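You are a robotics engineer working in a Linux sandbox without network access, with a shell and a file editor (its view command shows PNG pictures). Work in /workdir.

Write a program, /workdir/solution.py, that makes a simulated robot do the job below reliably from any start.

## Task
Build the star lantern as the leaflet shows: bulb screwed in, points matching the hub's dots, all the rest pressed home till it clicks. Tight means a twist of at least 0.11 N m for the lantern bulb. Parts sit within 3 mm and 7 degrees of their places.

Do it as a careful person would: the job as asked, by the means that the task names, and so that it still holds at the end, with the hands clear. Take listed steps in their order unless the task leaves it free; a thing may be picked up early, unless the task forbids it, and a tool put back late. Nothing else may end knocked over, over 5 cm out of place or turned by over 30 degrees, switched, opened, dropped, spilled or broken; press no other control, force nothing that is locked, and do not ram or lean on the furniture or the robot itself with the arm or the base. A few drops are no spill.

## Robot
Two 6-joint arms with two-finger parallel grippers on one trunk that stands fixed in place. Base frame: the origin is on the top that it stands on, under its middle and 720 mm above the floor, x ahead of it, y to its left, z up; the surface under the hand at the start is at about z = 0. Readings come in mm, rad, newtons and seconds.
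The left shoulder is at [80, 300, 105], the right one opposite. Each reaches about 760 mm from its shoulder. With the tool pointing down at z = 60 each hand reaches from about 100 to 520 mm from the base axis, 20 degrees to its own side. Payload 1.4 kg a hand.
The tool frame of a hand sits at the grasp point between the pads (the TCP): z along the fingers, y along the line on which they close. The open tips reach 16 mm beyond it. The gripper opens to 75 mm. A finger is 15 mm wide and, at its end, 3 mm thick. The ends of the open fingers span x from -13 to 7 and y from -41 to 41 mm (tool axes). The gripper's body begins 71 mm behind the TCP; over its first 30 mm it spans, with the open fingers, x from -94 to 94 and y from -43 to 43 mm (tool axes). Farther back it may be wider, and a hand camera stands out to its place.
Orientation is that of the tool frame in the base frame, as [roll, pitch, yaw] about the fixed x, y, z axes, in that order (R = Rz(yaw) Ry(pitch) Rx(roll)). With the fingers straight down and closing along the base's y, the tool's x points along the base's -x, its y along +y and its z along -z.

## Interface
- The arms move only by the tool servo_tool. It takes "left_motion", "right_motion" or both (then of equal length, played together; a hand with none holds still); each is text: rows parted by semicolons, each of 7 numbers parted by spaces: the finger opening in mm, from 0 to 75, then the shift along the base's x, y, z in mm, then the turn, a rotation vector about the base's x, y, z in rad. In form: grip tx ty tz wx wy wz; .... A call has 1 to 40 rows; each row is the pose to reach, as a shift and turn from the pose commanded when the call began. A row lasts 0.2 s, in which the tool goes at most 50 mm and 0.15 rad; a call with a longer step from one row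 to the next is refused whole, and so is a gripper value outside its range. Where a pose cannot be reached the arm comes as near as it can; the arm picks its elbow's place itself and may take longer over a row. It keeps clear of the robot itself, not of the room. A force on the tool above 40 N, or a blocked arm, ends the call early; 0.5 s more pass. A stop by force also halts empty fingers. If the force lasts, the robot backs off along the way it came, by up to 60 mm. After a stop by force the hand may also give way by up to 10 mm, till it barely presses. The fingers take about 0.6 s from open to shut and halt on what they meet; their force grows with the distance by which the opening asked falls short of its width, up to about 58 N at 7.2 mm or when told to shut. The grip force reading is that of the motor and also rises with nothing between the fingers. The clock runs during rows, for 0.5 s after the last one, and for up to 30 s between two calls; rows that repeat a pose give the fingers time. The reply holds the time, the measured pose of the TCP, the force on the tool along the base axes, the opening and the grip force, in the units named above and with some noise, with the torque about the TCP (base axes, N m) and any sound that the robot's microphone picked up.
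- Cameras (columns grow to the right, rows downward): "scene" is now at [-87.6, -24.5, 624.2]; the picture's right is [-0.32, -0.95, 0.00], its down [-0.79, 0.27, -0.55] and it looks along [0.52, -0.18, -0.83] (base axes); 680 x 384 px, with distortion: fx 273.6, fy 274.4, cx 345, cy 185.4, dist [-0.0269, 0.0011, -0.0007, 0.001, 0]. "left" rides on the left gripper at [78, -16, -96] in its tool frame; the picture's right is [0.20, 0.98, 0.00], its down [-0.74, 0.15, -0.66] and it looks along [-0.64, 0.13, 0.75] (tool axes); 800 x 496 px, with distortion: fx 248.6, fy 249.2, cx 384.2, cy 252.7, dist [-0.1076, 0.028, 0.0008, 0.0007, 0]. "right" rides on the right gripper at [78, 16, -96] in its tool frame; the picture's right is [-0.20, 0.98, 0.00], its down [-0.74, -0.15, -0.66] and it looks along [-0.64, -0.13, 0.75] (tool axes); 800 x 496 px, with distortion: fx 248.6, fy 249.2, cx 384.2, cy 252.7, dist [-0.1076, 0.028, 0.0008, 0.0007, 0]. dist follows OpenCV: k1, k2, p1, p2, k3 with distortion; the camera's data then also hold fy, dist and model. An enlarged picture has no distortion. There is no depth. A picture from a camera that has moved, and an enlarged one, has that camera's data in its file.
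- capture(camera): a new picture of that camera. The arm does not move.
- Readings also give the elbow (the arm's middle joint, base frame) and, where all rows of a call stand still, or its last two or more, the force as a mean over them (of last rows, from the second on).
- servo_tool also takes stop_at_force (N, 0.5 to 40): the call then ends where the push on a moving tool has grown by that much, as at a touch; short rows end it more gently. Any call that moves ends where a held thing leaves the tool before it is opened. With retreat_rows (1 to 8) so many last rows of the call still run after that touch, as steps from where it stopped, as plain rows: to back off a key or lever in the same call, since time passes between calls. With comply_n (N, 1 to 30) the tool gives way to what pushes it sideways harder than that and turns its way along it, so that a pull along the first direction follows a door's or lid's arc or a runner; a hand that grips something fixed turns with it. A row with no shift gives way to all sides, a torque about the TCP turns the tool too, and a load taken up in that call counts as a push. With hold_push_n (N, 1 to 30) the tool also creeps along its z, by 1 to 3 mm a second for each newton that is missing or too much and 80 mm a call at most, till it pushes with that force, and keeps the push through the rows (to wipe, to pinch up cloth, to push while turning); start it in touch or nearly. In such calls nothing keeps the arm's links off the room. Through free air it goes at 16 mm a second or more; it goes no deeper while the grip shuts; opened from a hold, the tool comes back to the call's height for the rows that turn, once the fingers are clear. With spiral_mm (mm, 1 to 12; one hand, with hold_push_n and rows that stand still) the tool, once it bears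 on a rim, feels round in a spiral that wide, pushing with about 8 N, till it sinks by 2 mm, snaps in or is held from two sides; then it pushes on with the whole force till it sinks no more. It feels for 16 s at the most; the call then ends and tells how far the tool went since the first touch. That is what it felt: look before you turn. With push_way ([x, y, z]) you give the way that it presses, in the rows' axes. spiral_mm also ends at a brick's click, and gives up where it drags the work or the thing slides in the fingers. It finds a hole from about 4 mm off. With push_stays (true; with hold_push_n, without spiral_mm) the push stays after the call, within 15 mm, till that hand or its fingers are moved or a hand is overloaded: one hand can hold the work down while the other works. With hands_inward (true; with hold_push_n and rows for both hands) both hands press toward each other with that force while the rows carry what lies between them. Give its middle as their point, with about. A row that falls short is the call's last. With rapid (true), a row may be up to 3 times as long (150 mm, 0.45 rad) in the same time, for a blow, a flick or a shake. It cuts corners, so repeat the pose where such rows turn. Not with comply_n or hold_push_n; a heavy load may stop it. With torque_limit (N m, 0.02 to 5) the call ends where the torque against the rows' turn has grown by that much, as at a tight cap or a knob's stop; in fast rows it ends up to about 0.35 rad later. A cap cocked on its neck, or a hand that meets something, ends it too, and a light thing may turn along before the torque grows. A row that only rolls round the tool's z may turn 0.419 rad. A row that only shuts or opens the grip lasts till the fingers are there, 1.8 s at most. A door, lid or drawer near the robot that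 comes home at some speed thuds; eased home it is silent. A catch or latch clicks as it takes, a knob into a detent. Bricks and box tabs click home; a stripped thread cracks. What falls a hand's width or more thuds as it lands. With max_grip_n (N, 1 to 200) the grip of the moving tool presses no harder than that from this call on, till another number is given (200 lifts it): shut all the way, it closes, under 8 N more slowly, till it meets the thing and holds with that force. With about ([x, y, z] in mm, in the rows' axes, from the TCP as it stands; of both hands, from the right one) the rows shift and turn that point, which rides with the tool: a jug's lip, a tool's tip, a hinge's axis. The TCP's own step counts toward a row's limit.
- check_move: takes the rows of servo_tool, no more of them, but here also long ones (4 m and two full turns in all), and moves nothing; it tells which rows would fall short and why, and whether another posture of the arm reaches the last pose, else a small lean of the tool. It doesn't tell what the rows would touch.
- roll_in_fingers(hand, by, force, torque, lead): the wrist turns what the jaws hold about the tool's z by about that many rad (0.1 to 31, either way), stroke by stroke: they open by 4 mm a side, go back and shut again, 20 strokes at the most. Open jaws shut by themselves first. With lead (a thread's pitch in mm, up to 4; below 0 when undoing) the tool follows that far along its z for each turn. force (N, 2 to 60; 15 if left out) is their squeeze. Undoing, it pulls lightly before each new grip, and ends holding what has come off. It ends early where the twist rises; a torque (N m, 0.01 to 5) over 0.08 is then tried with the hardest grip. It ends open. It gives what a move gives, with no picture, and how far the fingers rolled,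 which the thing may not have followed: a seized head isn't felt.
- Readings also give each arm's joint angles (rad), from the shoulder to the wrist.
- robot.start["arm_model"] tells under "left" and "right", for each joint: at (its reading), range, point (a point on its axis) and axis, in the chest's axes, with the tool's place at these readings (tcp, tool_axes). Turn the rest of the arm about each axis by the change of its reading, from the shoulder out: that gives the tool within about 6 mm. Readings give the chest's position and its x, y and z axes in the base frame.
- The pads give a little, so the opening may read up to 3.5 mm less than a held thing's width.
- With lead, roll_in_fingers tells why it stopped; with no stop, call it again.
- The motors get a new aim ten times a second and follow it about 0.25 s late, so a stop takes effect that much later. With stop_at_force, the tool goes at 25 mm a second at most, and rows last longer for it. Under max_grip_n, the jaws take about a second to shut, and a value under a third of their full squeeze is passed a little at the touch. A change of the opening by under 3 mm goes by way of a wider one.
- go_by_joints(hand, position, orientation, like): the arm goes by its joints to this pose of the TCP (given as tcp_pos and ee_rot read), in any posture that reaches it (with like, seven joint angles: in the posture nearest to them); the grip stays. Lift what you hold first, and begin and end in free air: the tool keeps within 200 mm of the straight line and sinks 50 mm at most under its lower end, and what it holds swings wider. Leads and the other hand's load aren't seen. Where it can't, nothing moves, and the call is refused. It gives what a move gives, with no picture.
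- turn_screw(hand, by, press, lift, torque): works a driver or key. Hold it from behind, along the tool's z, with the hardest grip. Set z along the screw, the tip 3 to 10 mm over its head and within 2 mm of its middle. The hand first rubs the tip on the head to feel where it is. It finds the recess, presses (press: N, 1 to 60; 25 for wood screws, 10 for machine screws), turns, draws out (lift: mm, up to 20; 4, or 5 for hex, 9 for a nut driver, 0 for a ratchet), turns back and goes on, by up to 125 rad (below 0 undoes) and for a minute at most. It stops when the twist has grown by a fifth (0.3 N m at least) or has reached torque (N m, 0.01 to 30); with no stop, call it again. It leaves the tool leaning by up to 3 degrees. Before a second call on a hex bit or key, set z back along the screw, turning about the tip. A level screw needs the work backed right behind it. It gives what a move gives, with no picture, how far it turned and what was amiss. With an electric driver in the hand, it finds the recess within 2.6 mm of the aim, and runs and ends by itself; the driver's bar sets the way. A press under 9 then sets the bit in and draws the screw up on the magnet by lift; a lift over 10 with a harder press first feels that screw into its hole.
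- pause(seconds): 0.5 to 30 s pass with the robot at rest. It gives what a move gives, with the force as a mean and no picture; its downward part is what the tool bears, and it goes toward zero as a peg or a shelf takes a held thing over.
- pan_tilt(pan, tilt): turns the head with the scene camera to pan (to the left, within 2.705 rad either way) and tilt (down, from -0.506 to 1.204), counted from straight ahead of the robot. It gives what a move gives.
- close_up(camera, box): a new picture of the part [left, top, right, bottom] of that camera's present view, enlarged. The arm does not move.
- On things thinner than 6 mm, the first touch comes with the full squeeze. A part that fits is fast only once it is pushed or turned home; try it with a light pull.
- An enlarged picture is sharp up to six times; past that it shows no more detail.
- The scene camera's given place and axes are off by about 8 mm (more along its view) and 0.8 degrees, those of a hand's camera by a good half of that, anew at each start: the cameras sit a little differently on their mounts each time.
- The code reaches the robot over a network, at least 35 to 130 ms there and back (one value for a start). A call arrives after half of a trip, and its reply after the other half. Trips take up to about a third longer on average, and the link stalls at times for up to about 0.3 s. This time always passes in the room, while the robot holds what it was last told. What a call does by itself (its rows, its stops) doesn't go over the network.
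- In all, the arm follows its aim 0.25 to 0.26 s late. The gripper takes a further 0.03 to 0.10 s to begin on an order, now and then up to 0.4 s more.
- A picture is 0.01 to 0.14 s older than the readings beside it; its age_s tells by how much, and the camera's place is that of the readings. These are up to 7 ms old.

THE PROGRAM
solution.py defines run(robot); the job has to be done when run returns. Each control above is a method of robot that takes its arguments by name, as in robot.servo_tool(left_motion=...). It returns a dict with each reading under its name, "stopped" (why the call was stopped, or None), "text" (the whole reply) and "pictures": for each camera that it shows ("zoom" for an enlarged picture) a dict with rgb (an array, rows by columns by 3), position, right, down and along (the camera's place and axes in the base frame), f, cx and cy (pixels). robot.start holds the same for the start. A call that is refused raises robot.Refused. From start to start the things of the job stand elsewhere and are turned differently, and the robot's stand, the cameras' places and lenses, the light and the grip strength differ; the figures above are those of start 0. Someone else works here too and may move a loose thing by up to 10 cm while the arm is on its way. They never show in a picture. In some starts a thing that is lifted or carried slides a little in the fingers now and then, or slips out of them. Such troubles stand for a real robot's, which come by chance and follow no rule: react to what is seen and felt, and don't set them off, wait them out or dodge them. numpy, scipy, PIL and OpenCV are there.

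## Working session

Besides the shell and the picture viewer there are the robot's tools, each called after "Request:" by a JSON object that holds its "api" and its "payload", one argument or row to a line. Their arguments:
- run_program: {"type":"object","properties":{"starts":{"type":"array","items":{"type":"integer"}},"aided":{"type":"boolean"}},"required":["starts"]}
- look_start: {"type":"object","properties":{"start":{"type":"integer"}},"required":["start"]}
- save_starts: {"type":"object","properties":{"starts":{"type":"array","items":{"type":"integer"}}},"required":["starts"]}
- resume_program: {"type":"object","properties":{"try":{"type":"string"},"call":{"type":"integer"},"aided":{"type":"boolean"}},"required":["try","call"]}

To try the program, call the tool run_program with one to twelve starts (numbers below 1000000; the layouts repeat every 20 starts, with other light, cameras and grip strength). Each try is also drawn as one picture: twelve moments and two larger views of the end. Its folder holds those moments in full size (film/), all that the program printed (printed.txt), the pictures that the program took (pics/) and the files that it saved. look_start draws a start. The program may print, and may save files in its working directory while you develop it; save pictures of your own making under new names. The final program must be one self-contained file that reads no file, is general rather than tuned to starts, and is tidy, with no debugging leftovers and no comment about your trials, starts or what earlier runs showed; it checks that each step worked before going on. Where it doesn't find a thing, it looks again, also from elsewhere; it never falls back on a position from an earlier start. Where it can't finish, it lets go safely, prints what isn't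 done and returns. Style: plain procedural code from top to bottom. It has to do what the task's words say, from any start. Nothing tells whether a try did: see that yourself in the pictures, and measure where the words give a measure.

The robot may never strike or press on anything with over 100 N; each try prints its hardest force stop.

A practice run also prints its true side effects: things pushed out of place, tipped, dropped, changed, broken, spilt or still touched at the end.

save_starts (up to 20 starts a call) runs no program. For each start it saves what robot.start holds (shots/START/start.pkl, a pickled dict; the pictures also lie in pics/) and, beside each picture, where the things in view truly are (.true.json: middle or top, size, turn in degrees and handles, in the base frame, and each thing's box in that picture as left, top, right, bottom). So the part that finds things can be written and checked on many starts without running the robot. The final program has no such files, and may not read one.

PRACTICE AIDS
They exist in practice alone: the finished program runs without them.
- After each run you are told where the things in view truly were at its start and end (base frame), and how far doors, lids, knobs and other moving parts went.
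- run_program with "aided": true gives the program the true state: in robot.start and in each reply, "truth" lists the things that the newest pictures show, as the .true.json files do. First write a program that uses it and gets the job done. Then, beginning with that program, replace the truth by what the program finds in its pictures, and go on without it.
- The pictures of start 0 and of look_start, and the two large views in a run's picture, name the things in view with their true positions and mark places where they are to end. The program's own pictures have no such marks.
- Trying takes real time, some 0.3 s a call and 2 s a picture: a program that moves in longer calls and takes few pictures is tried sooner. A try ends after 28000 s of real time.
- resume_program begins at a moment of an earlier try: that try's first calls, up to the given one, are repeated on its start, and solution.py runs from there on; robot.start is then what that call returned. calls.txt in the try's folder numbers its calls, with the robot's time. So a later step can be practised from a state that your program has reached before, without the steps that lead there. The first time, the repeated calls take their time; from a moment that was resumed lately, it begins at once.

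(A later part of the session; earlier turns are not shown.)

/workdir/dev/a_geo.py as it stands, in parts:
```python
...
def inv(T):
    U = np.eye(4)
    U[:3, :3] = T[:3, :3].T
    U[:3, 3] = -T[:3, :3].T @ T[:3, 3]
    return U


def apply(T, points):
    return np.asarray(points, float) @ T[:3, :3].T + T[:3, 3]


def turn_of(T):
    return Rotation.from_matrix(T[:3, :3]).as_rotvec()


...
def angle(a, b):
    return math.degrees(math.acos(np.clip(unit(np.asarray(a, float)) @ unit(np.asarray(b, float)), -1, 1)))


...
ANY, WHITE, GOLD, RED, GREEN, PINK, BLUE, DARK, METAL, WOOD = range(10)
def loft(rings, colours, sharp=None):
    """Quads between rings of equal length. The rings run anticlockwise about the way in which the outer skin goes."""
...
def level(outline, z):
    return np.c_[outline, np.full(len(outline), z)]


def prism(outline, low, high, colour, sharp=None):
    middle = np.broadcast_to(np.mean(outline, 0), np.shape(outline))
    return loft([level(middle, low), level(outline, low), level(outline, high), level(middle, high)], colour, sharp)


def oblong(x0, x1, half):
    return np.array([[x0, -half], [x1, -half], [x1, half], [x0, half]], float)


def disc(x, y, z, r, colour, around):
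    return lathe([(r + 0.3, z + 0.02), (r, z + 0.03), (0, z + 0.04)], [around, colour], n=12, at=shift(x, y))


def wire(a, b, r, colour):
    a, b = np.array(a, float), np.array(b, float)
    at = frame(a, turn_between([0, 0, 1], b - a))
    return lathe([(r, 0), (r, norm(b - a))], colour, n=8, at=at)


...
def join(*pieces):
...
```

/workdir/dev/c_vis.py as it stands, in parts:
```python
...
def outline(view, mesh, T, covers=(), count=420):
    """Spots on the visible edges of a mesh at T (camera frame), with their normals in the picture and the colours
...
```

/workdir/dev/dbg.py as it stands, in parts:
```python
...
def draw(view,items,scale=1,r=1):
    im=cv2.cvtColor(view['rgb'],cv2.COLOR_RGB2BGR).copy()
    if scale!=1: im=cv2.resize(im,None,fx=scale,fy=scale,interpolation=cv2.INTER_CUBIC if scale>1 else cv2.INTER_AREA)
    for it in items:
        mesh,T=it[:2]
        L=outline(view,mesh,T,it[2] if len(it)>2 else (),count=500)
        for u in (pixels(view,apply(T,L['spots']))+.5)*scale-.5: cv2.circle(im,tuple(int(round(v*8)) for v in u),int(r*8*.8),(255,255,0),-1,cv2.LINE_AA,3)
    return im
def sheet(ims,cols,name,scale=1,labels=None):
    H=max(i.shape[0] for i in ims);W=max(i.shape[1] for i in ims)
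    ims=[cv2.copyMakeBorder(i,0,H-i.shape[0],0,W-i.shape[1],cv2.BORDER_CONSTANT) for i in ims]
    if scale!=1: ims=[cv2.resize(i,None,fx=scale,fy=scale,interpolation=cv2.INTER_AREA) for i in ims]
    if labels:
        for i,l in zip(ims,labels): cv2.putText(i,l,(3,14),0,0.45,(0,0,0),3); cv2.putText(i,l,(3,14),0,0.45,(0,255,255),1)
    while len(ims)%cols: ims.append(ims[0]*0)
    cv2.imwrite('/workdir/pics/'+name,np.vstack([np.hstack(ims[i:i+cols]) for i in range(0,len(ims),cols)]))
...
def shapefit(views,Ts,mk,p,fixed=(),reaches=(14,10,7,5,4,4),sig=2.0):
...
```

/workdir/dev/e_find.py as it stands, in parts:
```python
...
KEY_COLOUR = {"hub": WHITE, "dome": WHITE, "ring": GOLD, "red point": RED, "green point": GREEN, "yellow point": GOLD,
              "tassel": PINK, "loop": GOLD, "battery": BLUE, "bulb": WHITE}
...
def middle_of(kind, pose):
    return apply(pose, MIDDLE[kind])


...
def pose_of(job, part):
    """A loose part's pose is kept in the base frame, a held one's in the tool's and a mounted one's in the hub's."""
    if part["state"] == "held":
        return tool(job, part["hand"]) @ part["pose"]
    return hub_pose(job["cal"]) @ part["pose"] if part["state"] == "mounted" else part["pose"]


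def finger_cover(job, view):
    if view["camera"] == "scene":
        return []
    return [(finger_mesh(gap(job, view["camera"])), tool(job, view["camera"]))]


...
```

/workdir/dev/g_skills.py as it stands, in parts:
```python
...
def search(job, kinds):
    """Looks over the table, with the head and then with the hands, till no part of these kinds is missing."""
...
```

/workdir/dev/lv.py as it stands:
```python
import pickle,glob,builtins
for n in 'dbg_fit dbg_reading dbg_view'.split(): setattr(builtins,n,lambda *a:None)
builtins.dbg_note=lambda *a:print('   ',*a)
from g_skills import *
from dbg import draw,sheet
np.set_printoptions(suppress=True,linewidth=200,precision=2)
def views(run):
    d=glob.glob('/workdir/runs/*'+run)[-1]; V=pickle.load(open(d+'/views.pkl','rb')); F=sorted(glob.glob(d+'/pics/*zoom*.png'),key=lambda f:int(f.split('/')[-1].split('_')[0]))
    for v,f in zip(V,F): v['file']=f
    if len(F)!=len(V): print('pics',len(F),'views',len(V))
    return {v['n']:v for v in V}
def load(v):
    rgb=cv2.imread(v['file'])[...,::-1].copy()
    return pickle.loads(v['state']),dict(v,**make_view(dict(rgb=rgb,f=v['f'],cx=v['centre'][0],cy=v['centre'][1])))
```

View /workdir/pics/b.png

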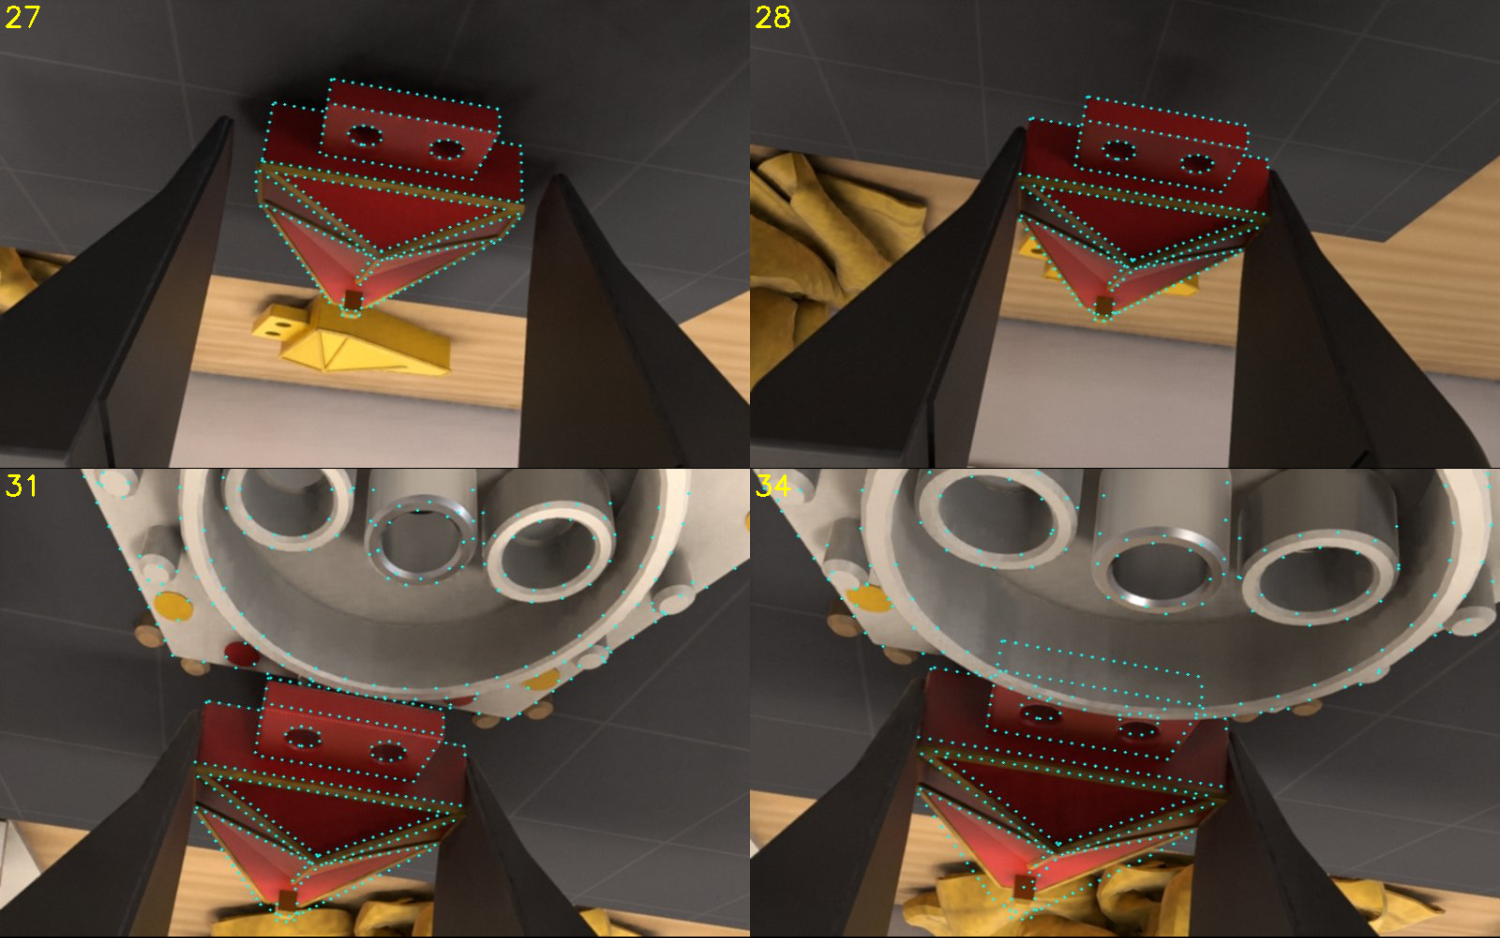

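View /workdir/pics/c.png

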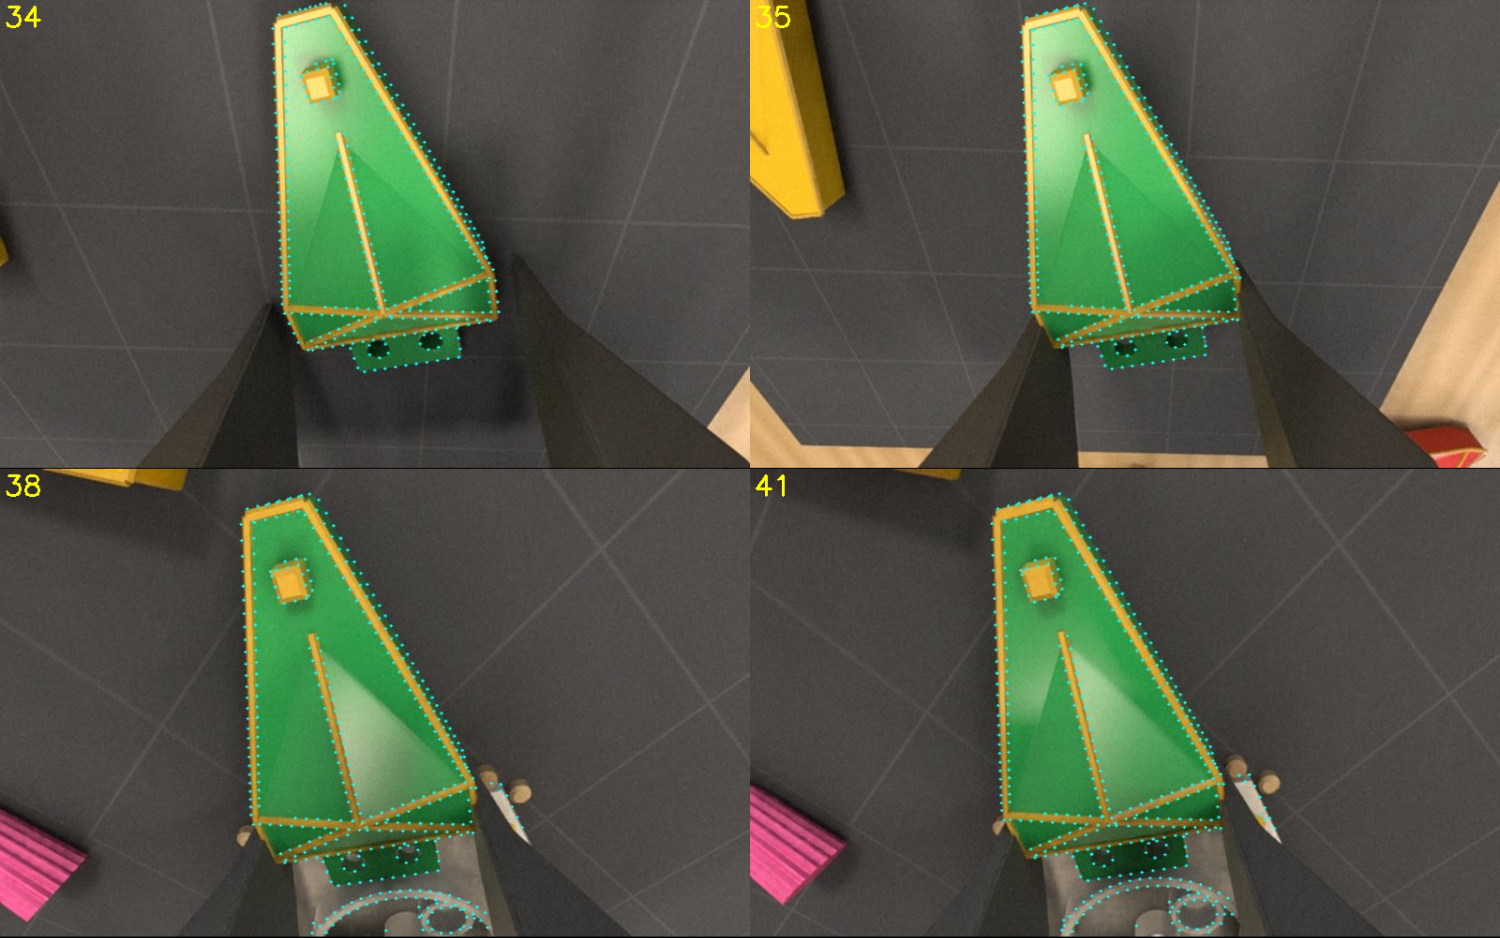

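```bash
cd /workdir/dev; cat dbg.py; cat shapes.py | head -60; python3 - <<'EOF'
from lv import *
V=views('013_start18')
job,v=load(V[35]); print(v['size'],v['f'])
im=v['rgb'][...,::-1]
ov=cv2.imread('/workdir/runs/013_start18/ov/035.jpg')
a=np.hstack([im[0:420,270:560],ov[0:420,270:560]])
cv2.imwrite('/workdir/pics/a.png',cv2.resize(a,None,fx=2.5,fy=2.5,interpolation=cv2.INTER_CUBIC))
EOF
```

```text
from c_vis import *
def draw(view,items,scale=1,r=1):
    im=cv2.cvtColor(view['rgb'],cv2.COLOR_RGB2BGR).copy()
    if scale!=1: im=cv2.resize(im,None,fx=scale,fy=scale,interpolation=cv2.INTER_CUBIC if scale>1 else cv2.INTER_AREA)
    for it in items:
        mesh,T=it[:2]
        L=outline(view,mesh,T,it[2] if len(it)>2 else (),count=500)
        for u in (pixels(view,apply(T,L['spots']))+.5)*scale-.5: cv2.circle(im,tuple(int(round(v*8)) for v in u),int(r*8*.8),(255,255,0),-1,cv2.LINE_AA,3)
    return im
def sheet(ims,cols,name,scale=1,labels=None):
    H=max(i.shape[0] for i in ims);W=max(i.shape[1] for i in ims)
    ims=[cv2.copyMakeBorder(i,0,H-i.shape[0],0,W-i.shape[1],cv2.BORDER_CONSTANT) for i in ims]
    if scale!=1: ims=[cv2.resize(i,None,fx=scale,fy=scale,interpolation=cv2.INTER_AREA) for i in ims]
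    if labels:
        for i,l in zip(ims,labels): cv2.putText(i,l,(3,14),0,0.45,(0,0,0),3); cv2.putText(i,l,(3,14),0,0.45,(0,255,255),1)
    while len(ims)%cols: ims.append(ims[0]*0)
    cv2.imwrite('/workdir/pics/'+name,np.vstack([np.hstack(ims[i:i+cols]) for i in range(0,len(ims),cols)]))
def coarse(view,mesh,T,scale=.25,rng=150):
    lab=paint(view,mesh,T,scale); ys,xs=np.nonzero(lab)
    if not len(ys): return T,0
    P=int(rng*scale); sc=0
    for c in np.unique(lab):
        if c==0 or c in(DARK,METAL): continue
        m=cv2.resize(view['maps'][c],lab.shape[::-1],interpolation=cv2.INTER_AREA)
        t=(lab==c).astype(np.float32); ring=(cv2.dilate((lab>0).astype(np.uint8),np.ones((7,7)))>0)&(lab==0)
        sc=sc+cv2.matchTemplate(cv2.copyMakeBorder(m,P,P,P,P,cv2.BORDER_CONSTANT),t-ring*np.float32(t.sum()/(lab>0).sum()),cv2.TM_CCORR)
    y,x=np.unravel_index(sc.argmax(),sc.shape); d=np.array([x-P,y-P])/scale
    c=apply(T,mesh['points']).mean(0); n=c+np.r_[d*c[2]/view['f'],0]
    return frame(turn=turn_between(c,n))@T,sc.max()/(lab>0).sum()
def shapefit(views,Ts,mk,p,fixed=(),reaches=(14,10,7,5,4,4),sig=2.0):
    keys=[k for k in p if k not in fixed]; p=dict(p); p0=dict(p); n=len(keys); Ts=list(Ts); T0=list(Ts)
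    for reach in reaches:
        mesh=mk(p); dV=np.stack([(mk(dict(p,**{k:p[k]+.01}))['points']-mesh['points'])/.01 for k in keys],-1)
        data=[]
        for v,T in zip(views,Ts):
            L=outline(v,mesh,T,count=900); a,b=mesh['edges'][L['edge'],:2].T; t=L['part'][:,None,None]
            data.append((L,dV[a]*(1-t)+dV[b]*t,*edge_candidates(v,L,T,reach)))
        dp=np.zeros(n)
        for width in np.geomspace(.7*reach,max(1,.22*reach),5):
            N=n+6*len(views); A=np.zeros((N,N)); g=np.zeros(N); Q=[]
            for i,(v,(L,D,place,off,worth)) in enumerate(zip(views,data)):
                T=Ts[i]; S=L['spots']+D@dp; P=apply(T,S)
                miss,w=pick_edges(off,worth,((pixels(v,P)-place)*L['normal']).sum(1),width); Q.append(w.mean())
                pull=(np.c_[L['normal'],-(L['normal']*P[:,:2]).sum(1)/P[:,2]]*v['f']/P[:,2:])@T[:3,:3]
                J=np.c_[np.einsum('ij,ijk->ik',pull,D),pull,np.cross(S,pull)]; idx=np.r_[np.arange(n),n+6*i+np.arange(6)]; w=w*.2
                A[np.ix_(idx,idx)]+=J.T@(J*w[:,None]); g[idx]+=J.T@(w*miss)
                o=inv(T0[i])@T; st=spread(15,4); A[np.ix_(idx[n:],idx[n:])]+=st; g[idx[n:]]-=st@np.r_[o[:3,3],turn_of(o)]
            A[:n,:n]+=np.eye(n)/sig**2; g[:n]-=(np.array([p[k]-p0[k] for k in keys])+dp)/sig**2
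            s=np.linalg.solve(A,g); dp+=s[:n]
            Ts=[T@frame(s[n+6*i:n+6*i+3],s[n+6*i+3:n+6*i+6]) for i,T in enumerate(Ts)]
        for k,d in zip(keys,dp): p[k]+=d
    sd=np.sqrt(np.diag(np.linalg.inv(A))[:n])
    print(' '.join('%s=%.2f(%.2f)'%(k,p[k],e) for k,e in zip(keys,sd)),'Q',np.round(Q,2))
    return p,Ts
from a_geo import *
def hub_m(p):
    a=np.radians(36+72*np.arange(5)); P=[prism(p['R']*np.c_[np.cos(a),np.sin(a)],p['bot'],p['plate'],WHITE)]
    for k,c in enumerate((RED,GOLD,GREEN,GREEN,GOLD)):
        for s in(-1,1):
            P.append(moved(disc(p['dx'],s*p['dy'],p['plate']+p['dz'],p['dr'],c,WHITE),spin('z',72*k)))
            P.append(lathe([(p['pr'],p['plate']),(p['pr'],p['pz1']),(p['pr2'],p['pz']),(0,p['pz'])],WHITE,[2],12,spin('z',72*k)@shift(p['px'],s*p['py'])))
    P.append(lathe([(p['wo'],p['plate']),(p['wo'],p['wz1']),(p['wo2'],p['wz']),(p['wi'],p['wz']),(p['wi'],p['plate'])],WHITE,[2,3],32))
    for s in(-1,1): P.append(lathe([(p['bo'],p['plate']),(p['bo'],p['bz']),(p['bi'],p['bz']),(p['bi'],p['plate'])],WHITE,None,20,shift(0,s*p['by'])))
    P.append(lathe([(p['so'],p['plate']),(p['so'],p['sz']),(p['si'],p['sz']),(p['si'],p['plate'])],METAL,None,20))
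    return join(*P)
hub_p=dict(R=61.8,bot=1,plate=5,dx=43,dy=23,dz=0.1,dr=3.5,pr=2.5,pz1=10,pr2=1.8,pz=11,px=42,py=8,wo=30,wz1=19,wo2=29.5,wz=20,wi=27,bo=8,bi=6,bz=16,by=17,so=7,si=5,sz=16)
def point_m(p,c=GREEN):
    o=np.array([[0,-p['w']],[p['x1'],-p['w']],[p['L'],-p['t']],[p['L'],p['t']],[p['x1'],p['w']],[0,p['w']]])
    P=[prism(o,0,p['h'],c),prism(oblong(-p['tl'],0,p['tw']),p['t0'],p['t1'],c)]
    ap=[p['ax'],0,p['az']]; e=[p['ex'],0,p['ez']]; i=p['in']; z=p['wz']
    ow=np.array([[i,-p['w']+i],[p['x1'],-p['w']+i],[p['L']-i,-p['t']+i],[p['L']-i,p['t']-i],[p['x1'],p['w']-i],[i,p['w']-i]])
    base=np.array([ow[0],ow[1],[p['ex'],0],ow[4],ow[5]])
    P.append(loft([level(base,p['h']),np.tile([p['ax'],0,p['az']-.5],(5,1))],c)); P[-1]['crease'][:]=False
    if c!=GOLD:
        for k in range(6): P.append(wire([*ow[k],z],[*ow[(k+1)%6],z],p['wr'],GOLD))
        for k in (0,1,4,5): P.append(wire([*ow[k],z],ap,p['wr'],GOLD))
        P.append(wire(ap,e,p['wr'],GOLD))
        P.append(prism(oblong(p['gx']-p['gw'],p['gx']+p['gw'],p['gw']),p['h'],p['gz'],GOLD,[2]))
    for s in(-1,1): P.append(disc(-p['hx'],s*p['hy'],p['t1'],p['hr'],DARK,c))
    return join(*P)
point_p=dict(w=27,x1=14,L=74,t=6,h=16,tl=17,tw=16,t0=5,t1=11,ax=14,az=24.5,ex=52,ez=16.5,wz=16.2,wr=.7,gx=64,gw=2.5,gz=23,hx=9,hy=8,hr=3.2);point_p['in']=.4
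def bulb_m(p): return lathe([(0,0),(p['r0'],0),(p['r1'],p['z1']),(p['r1'],p['z2']),(p['r3'],p['z2']),(9,p['z3']),(9,p['z4']),(p['r5'],p['z5']),(p['r6'],p['z6']),(0,p['z6'])],[METAL]*3+[WHITE]*6,[3,8])
bulb_p=dict(r0=4,r1=4.9,z1=1,z2=10,r3=6,z3=12,z4=26,r5=7,z5=31,r6=4,z6=34)
def bat_m(p): return lathe([(0,0),(p['r'],0),(p['r'],p['z1']),(p['r'],p['z2']),(p['rn'],p['z2']),(p['rn'],30),(0,30)],[BLUE,BLUE]+[METAL]*4,[2,3])
bat_p=dict(r=6,z1=20,z2=29,rn=2)
def ring_m(p): return lathe([(40,0),(49,0),(49,p['z1']),(p['ro'],p['z1']),(p['ro'],p['h']),(p['ri'],p['h']),(p['ri'],p['zb']),(40,0)],GOLD,[2,4,5],40)
ring_p=dict(ri=32.3,z1=2.5,ro=35,h=20,zb=0.5)
def dome_m(p): return join(lathe([(0,0),(39,0),(39,p['z1']),(p['r2'],p['z2']),(p['r3'],p['z3']),(p['r4'],p['z4']),(0,p['z5'])],WHITE,[],40),lathe([(p['k']+.3,p['kb']),(p['k'],p['kb']),(p['k'],p['kz']),(p['k2'],p['h']),(0,p['h'])],[WHITE,RED,RED,RED],[1]))
dome_p=dict(kb=46,z1=26,r2=36,z2=35,r3=28,z3=42,r4=16,z4=45,z5=46,k=8,kz=56,k2=4.5,h=60)
def eye(p):
    o=oblong(-p['a'],p['a2'],p['b']); i=oblong(-p['i'],p['i'],p['i'])
    return loft([level(i,0),level(o,0),level(o,p['h']),level(i,p['h']),level(i,0)],GOLD)
def loop_m(p): return join(eye(p),lathe([(p['ri'],p['z0']),(p['ro'],p['z0']),(p['ro'],p['z1']),(p['ri'],p['z1']),(p['ri'],p['z0'])],GOLD,None,28,shift(p['x'])))
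loop_p=dict(a=6.8,a2=6.8,b=6.8,h=10,i=2.8,ri=8.5,ro=12,z0=3,z1=7,x=18)
def tassel_m(p):
    at=shift(0,0,p['z'])@spin('y',90)
    return join(eye(p),prism(oblong(p['a2'],p['sx'],p['sw']),p['s0'],p['s1'],GOLD,[]),lathe([(0,p['x0']),(p['r0'],p['x0']),(p['r1'],p['x1']),(p['r1'],p['x2']),(p['r2'],p['x2']),(p['r2'],p['x3']),(p['r3'],p['x3']),(p['r4'],p['x4']),(p['r5'],p['x5']),(0,p['x5'])],[PINK]*3+[GOLD]*3+[PINK]*3,[3,6,8],20,at))
tassel_p=dict(a=7,a2=7,b=7,h=10,i=3,z=-4,sx=18,sw=1.7,s0=2,s1=5,x0=14,r0=3,r1=7,x1=18,x2=24,r2=6.5,x3=27,r3=5.5,r4=9,x4=40,r5=12,x5=65)
def finger_m(p,gap):
    P=[]
    for s in(1,-1):
        rings=[]
        for z,x0,x1,t,i in((-40,p['b3'],p['f3'],p['t3'],p['i3']),(p['z2'],p['b2'],p['f2'],p['t2'],0),(15,p['b1'],7,p['t1'],0),(16,p['b1']+p['c'],7-p['c'],p['t1']-.3,0)):
            y0=gap/2+p['g']+i; y1=gap/2+p['g']+t
            o=np.array([[x0,y0],[x1,y0],[x1,y1],[x0,y0+p['tb']]]); o=o*[1,s]
            rings.append(level(o if s>0 else o[::-1],z))
        rings.append(np.tile(rings[-1].mean(0),(4,1)))
        P.append(loft(rings,DARK)); P[-1]['crease'][:]=False
    return join(*P)
finger_p=dict(b3=-50,f3=7,t3=17,i3=1.5,z2=-10,b2=-26,f2=7,t2=5,b1=-4.5,t1=2,c=.7,g=0,tb=1.5)
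[800 499] 486.2
```

View /workdir/pics/a.png

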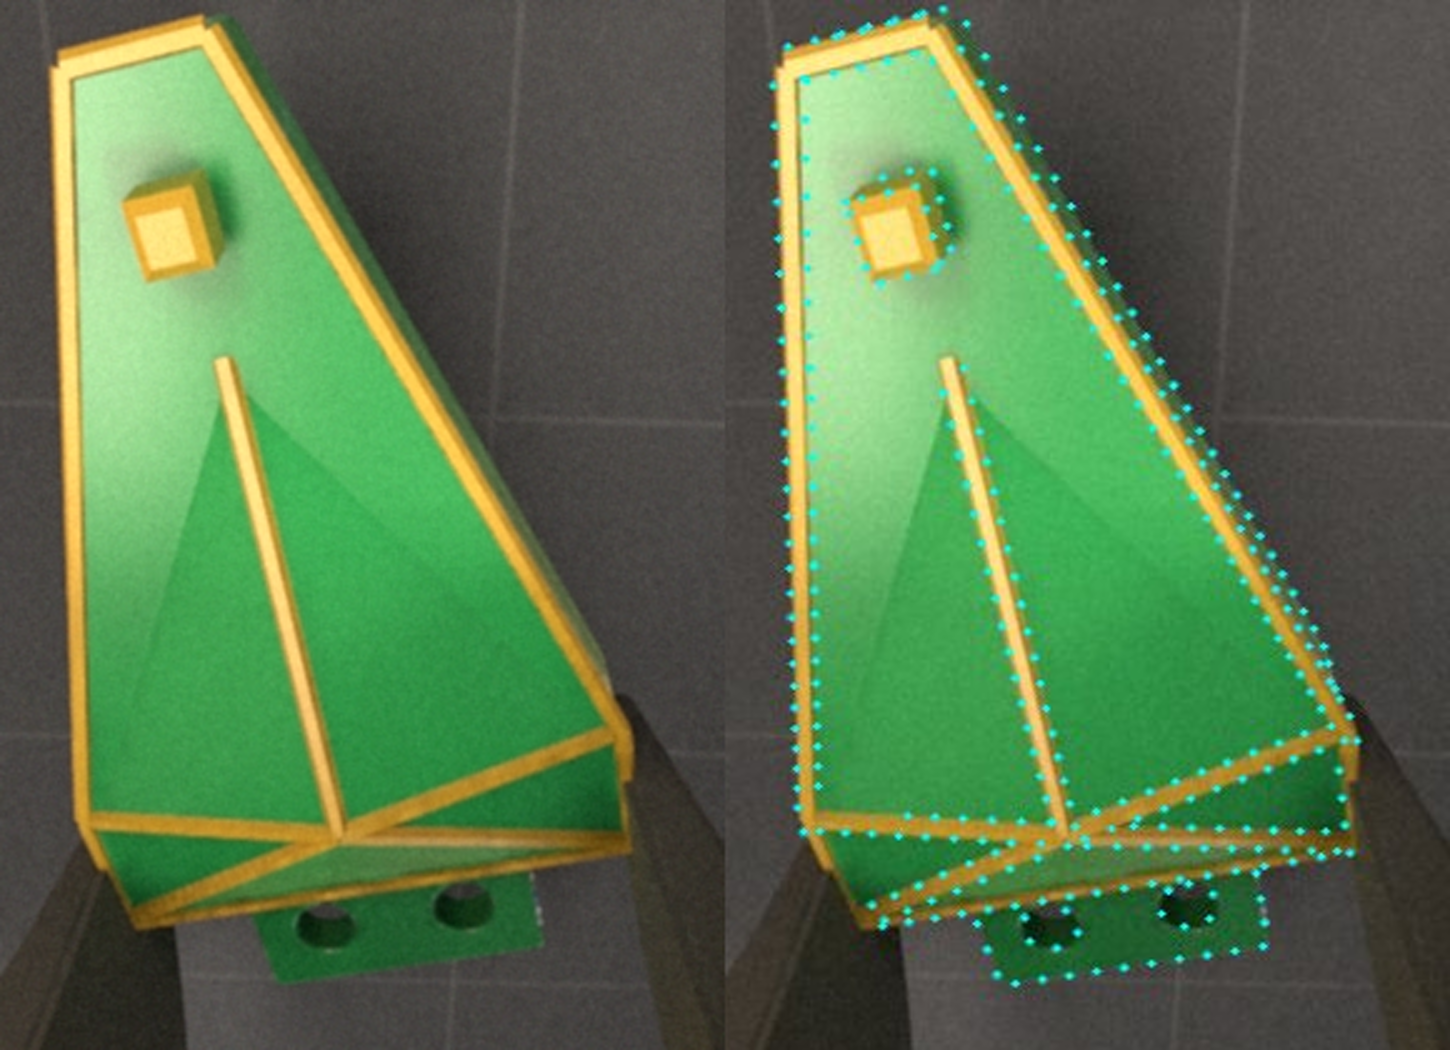

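```bash
cd /workdir/dev; python3 - <<'EOF'
s=open('dbg.py').read()
s=s.replace("L=outline(v,mesh,T,count=900)","L=outline(v,mesh,T,v.get('covers',()),count=900)")
s=s.replace("mesh=mk(p); dV=np.stack([(mk(dict(p,**{k:p[k]+.01}))['points']-mesh['points'])/.01 for k in keys],-1)\n        data=[]\n        for v,T in zip(views,Ts):\n",
"cache={}\n        data=[]\n        for v,T in zip(views,Ts):\n            c=v.get('arg')\n            if c not in cache:\n                f=(lambda q:mk(q)) if c is None else (lambda q:mk(q,c))\n                mesh=f(p); cache[c]=mesh,np.stack([(f(dict(p,**{k:p[k]+.01}))['points']-mesh['points'])/.01 for k in keys],-1)\n            mesh,dV=cache[c]\n")
open('dbg.py','w').write(s)
EOF
cat > sf.py <<'EOF'
from lv import *
from dbg import shapefit
def gather(items):
    """items: (run, n, kind) -> views, poses in camera frame"""
    Vs,Ts,cache=[],[],{}
    for run,n,kind in items:
        V=cache.setdefault(run,None) or views(run); cache[run]=V
        job,v=load(V[n]); nxt=pickle.loads(V[n+1]['state'])
        c=[p for p in job['parts'] if p['kind']==kind]
        eye=v['pose']; i=min(range(len(c)),key=lambda i:angle(middle_of(kind,pose_of(job,c[i]))-eye[:3,3],eye[:3,2]))
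        p=c[i]; q=[x for x in nxt['parts'] if x['kind']==kind]
        q=q[i] if len(q)==len(c) else p
        pose=pose_of(job,q if q['state']==p['state'] else p)
        v['covers']=[(m,inv(eye)@U) for m,U in finger_cover(job,v)]; v['arg']=KEY_COLOUR[kind] if 'point' in kind else None; v['job']=job; v['part']=p
        Vs.append(v); Ts.append(inv(eye)@pose)
    return Vs,Ts
def found(run,pat):
    import re
    L=open(glob.glob('/workdir/runs/*'+run)[-1]+'/log.txt').read(); out=[]; kind=None
    for l in L.splitlines():
        m=re.search(r'PLAN (.*?) (left|right)',l)
        if m: kind=m.group(1)
        m=re.search(r'p(\d+)\] (seen from above|approach|held)',l)
        if m and kind and re.search(pat,kind): out.append((run,int(m.group(1)),kind))
    return sorted(set(out))
EOF
cat > /tmp/f.py <<'EOF'
import sys; sys.path.insert(0,'/workdir/dev')
from sf import *
items=sum([found(r,'point') for r in ('013_start18','013_start9','013_start10')],[]); print(items)
Vs,Ts=gather(items)
def pm(p,c):
    o=np.array([[0,-p['w']],[p['x1'],-p['w']],[p['L'],-p['t']],[p['L'],p['t']],[p['x1'],p['w']],[0,p['w']]])
    P=[prism(o,0,p['h'],c,[1]),prism(oblong(-p['tl'],0,p['tw']),p['t0'],p['t1'],c)]
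    ap=[p['ax'],0,p['az']]; e=[p['ex'],0,p['ez']]; i=p['in']; z=p['wz']
    ow=np.array([[i,-p['w']+i],[p['x1'],-p['w']+i],[p['L']-i,-p['t']+i],[p['L']-i,p['t']-i],[p['x1'],p['w']-i],[i,p['w']-i]])
    base=np.array([o[0],o[1],[p['ex'],0],o[4],o[5]])
    P.append(loft([level(base,p['h']),np.tile([p['ax'],0,p['az']-.4],(5,1))],c)); P[-1]['crease'][:]=False
    for k in range(6): P.append(wire([*ow[k],z],[*ow[(k+1)%6],z],p['wr'],GOLD))
    for k in (0,1,4,5): P.append(wire([*ow[k],z],ap,p['wr'],GOLD))
    P.append(wire(ap,e,p['wr'],GOLD))
    if c!=GOLD:
        sq=lambda w:oblong(p['gx']-w,p['gx']+w,w)
        P.append(loft([level(sq(p['gw']),p['h']),level(sq(p['gw']),p['gz1']),level(sq(p['gw2']),p['gz']),level(sq(0),p['gz'])],GOLD,[2]))
    for s in(-1,1): P.append(disc(-p['hx'],s*p['hy'],p['t1'],p['hr'],DARK,c))
    return join(*P)
p=dict(w=27,x1=14,L=74,t=5,h=15.5,tl=17.3,tw=16,t0=5.3,t1=10.8,ax=14,az=24.8,ex=54,ez=15.8,wz=15.5,wr=.9,gx=64,gw=2.55,gw2=1.7,gz1=21,gz=21.9,hx=9.3,hy=8,hr=3.3);p['in']=0
p,T2=shapefit(Vs,Ts,pm,p,fixed=('w','hy'),reaches=(10,7,5,4,4,3),sig=1.0)
for v,a,b,it in zip(Vs,Ts,T2,items):
    d=v['pose'][:3,:3]@(apply(b,[-9,0,5])-apply(a,[-9,0,5])); print(it,d.round(1),np.degrees(turn_of(inv(a)@b)).round(1),'z %.1f'%apply(v['pose']@b,[10,0,0])[2], 'tilt %.1f'%angle((v['pose']@b)[:3,2],[0,0,1]))
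sheet([draw(v,[(pm(p,v['arg']),T,v['covers'])]) for v,T in list(zip(Vs,T2))[3::4]],2,'a.png')
EOF
python3 /tmp/f.py
```

```text
[('013_start18', 32, 'green point'), ('013_start18', 33, 'green point'), ('013_start18', 34, 'green point'), ('013_start18', 35, 'green point'), ('013_start9', 28, 'yellow point'), ('013_start9', 29, 'yellow point'), ('013_start9', 30, 'yellow point'), ('013_start9', 31, 'yellow point'), ('013_start9', 47, 'green point'), ('013_start9', 48, 'green point'), ('013_start9', 49, 'green point'), ('013_start9', 50, 'green point'), ('013_start10', 25, 'red point'), ('013_start10', 26, 'red point'), ('013_start10', 27, 'red point'), ('013_start10', 28, 'red point')]
x1=13.53(0.05) L=73.67(0.09) t=4.87(0.04) h=15.50(1.00) tl=17.46(0.04) tw=16.15(0.03) t0=5.33(0.08) t1=10.85(0.08) ax=13.96(0.06) az=25.25(0.10) ex=53.96(0.97) ez=15.63(0.35) wz=15.76(0.07) wr=0.99(0.01) gx=63.87(0.11) gw=2.45(0.04) gw2=1.57(0.13) gz1=22.23(0.16) gz=21.67(0.28) hx=9.39(0.05) hr=3.32(0.02) in=-0.36(0.03) Q [0.49 0.58 0.59 0.55 0.51 0.5  0.51 0.44 0.82 0.75 0.72 0.7  0.71 0.56 0.45 0.44]
('013_start18', 32, 'green point') [-0.2 -0.6  1.5] [-0.7  0.5  0.1] z 12.7 tilt 0.5
('013_start18', 33, 'green point') [-0.3 -0.8  1.6] [-1.   0.5  0.1] z 12.8 tilt 0.4
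('013_start18', 34, 'green point') [-0.  -0.4  1.4] [-0.9  0.5  0. ] z 12.7 tilt 0.3
('013_start18', 35, 'green point') [-0.1  0.2 -0.5] [-1.   0.3  0.1] z 55.6 tilt 0.2
('013_start9', 28, 'yellow point') [ 0.3 -0.1 -0.7] [-0. -0.  0.] z 9.0 tilt 1.0
('013_start9', 29, 'yellow point') [-0.3  0.1  0.2] [0.4 0.1 0. ] z 10.3 tilt 1.1
('013_start9', 30, 'yellow point') [ 0.2  0.  -0.2] [ 0.4  0.2 -0.1] z 9.9 tilt 1.3
('013_start9', 31, 'yellow point') [ 0.5 -0.5 -0.9] [-4.9 -0.5 -1. ] z 53.7 tilt 0.9
('013_start9', 47, 'green point') [ 0.  -0.6  1. ] [0.3 0.2 0. ] z 11.7 tilt 0.4
('013_start9', 48, 'green point') [ 0.  -0.4  0.6] [ 0.2  0.1 -0. ] z 11.0 tilt 0.5
('013_start9', 49, 'green point') [ 0.7 -0.7  0.7] [ 0.1  0.  -0.2] z 11.1 tilt 0.5
('013_start9', 50, 'green point') [ 0.   0.3 -0.6] [-0.2  0.1 -0.1] z 56.1 tilt 0.2
('013_start10', 25, 'red point') [ 1.   0.2 -1. ] [-0.1  0.  -0. ] z 7.7 tilt 0.1
('013_start10', 26, 'red point') [ 1.3  0.2 -0.9] [-0.1  0.  -0. ] z 7.6 tilt 0.1
('013_start10', 27, 'red point') [ 1.  -0.4 -0.3] [0.  0.2 0.1] z 8.1 tilt 0.2
('013_start10', 28, 'red point') [ 0.9  0.1 -0.5] [-0.4 -0.8 -0.6] z 50.8 tilt 0.6
```

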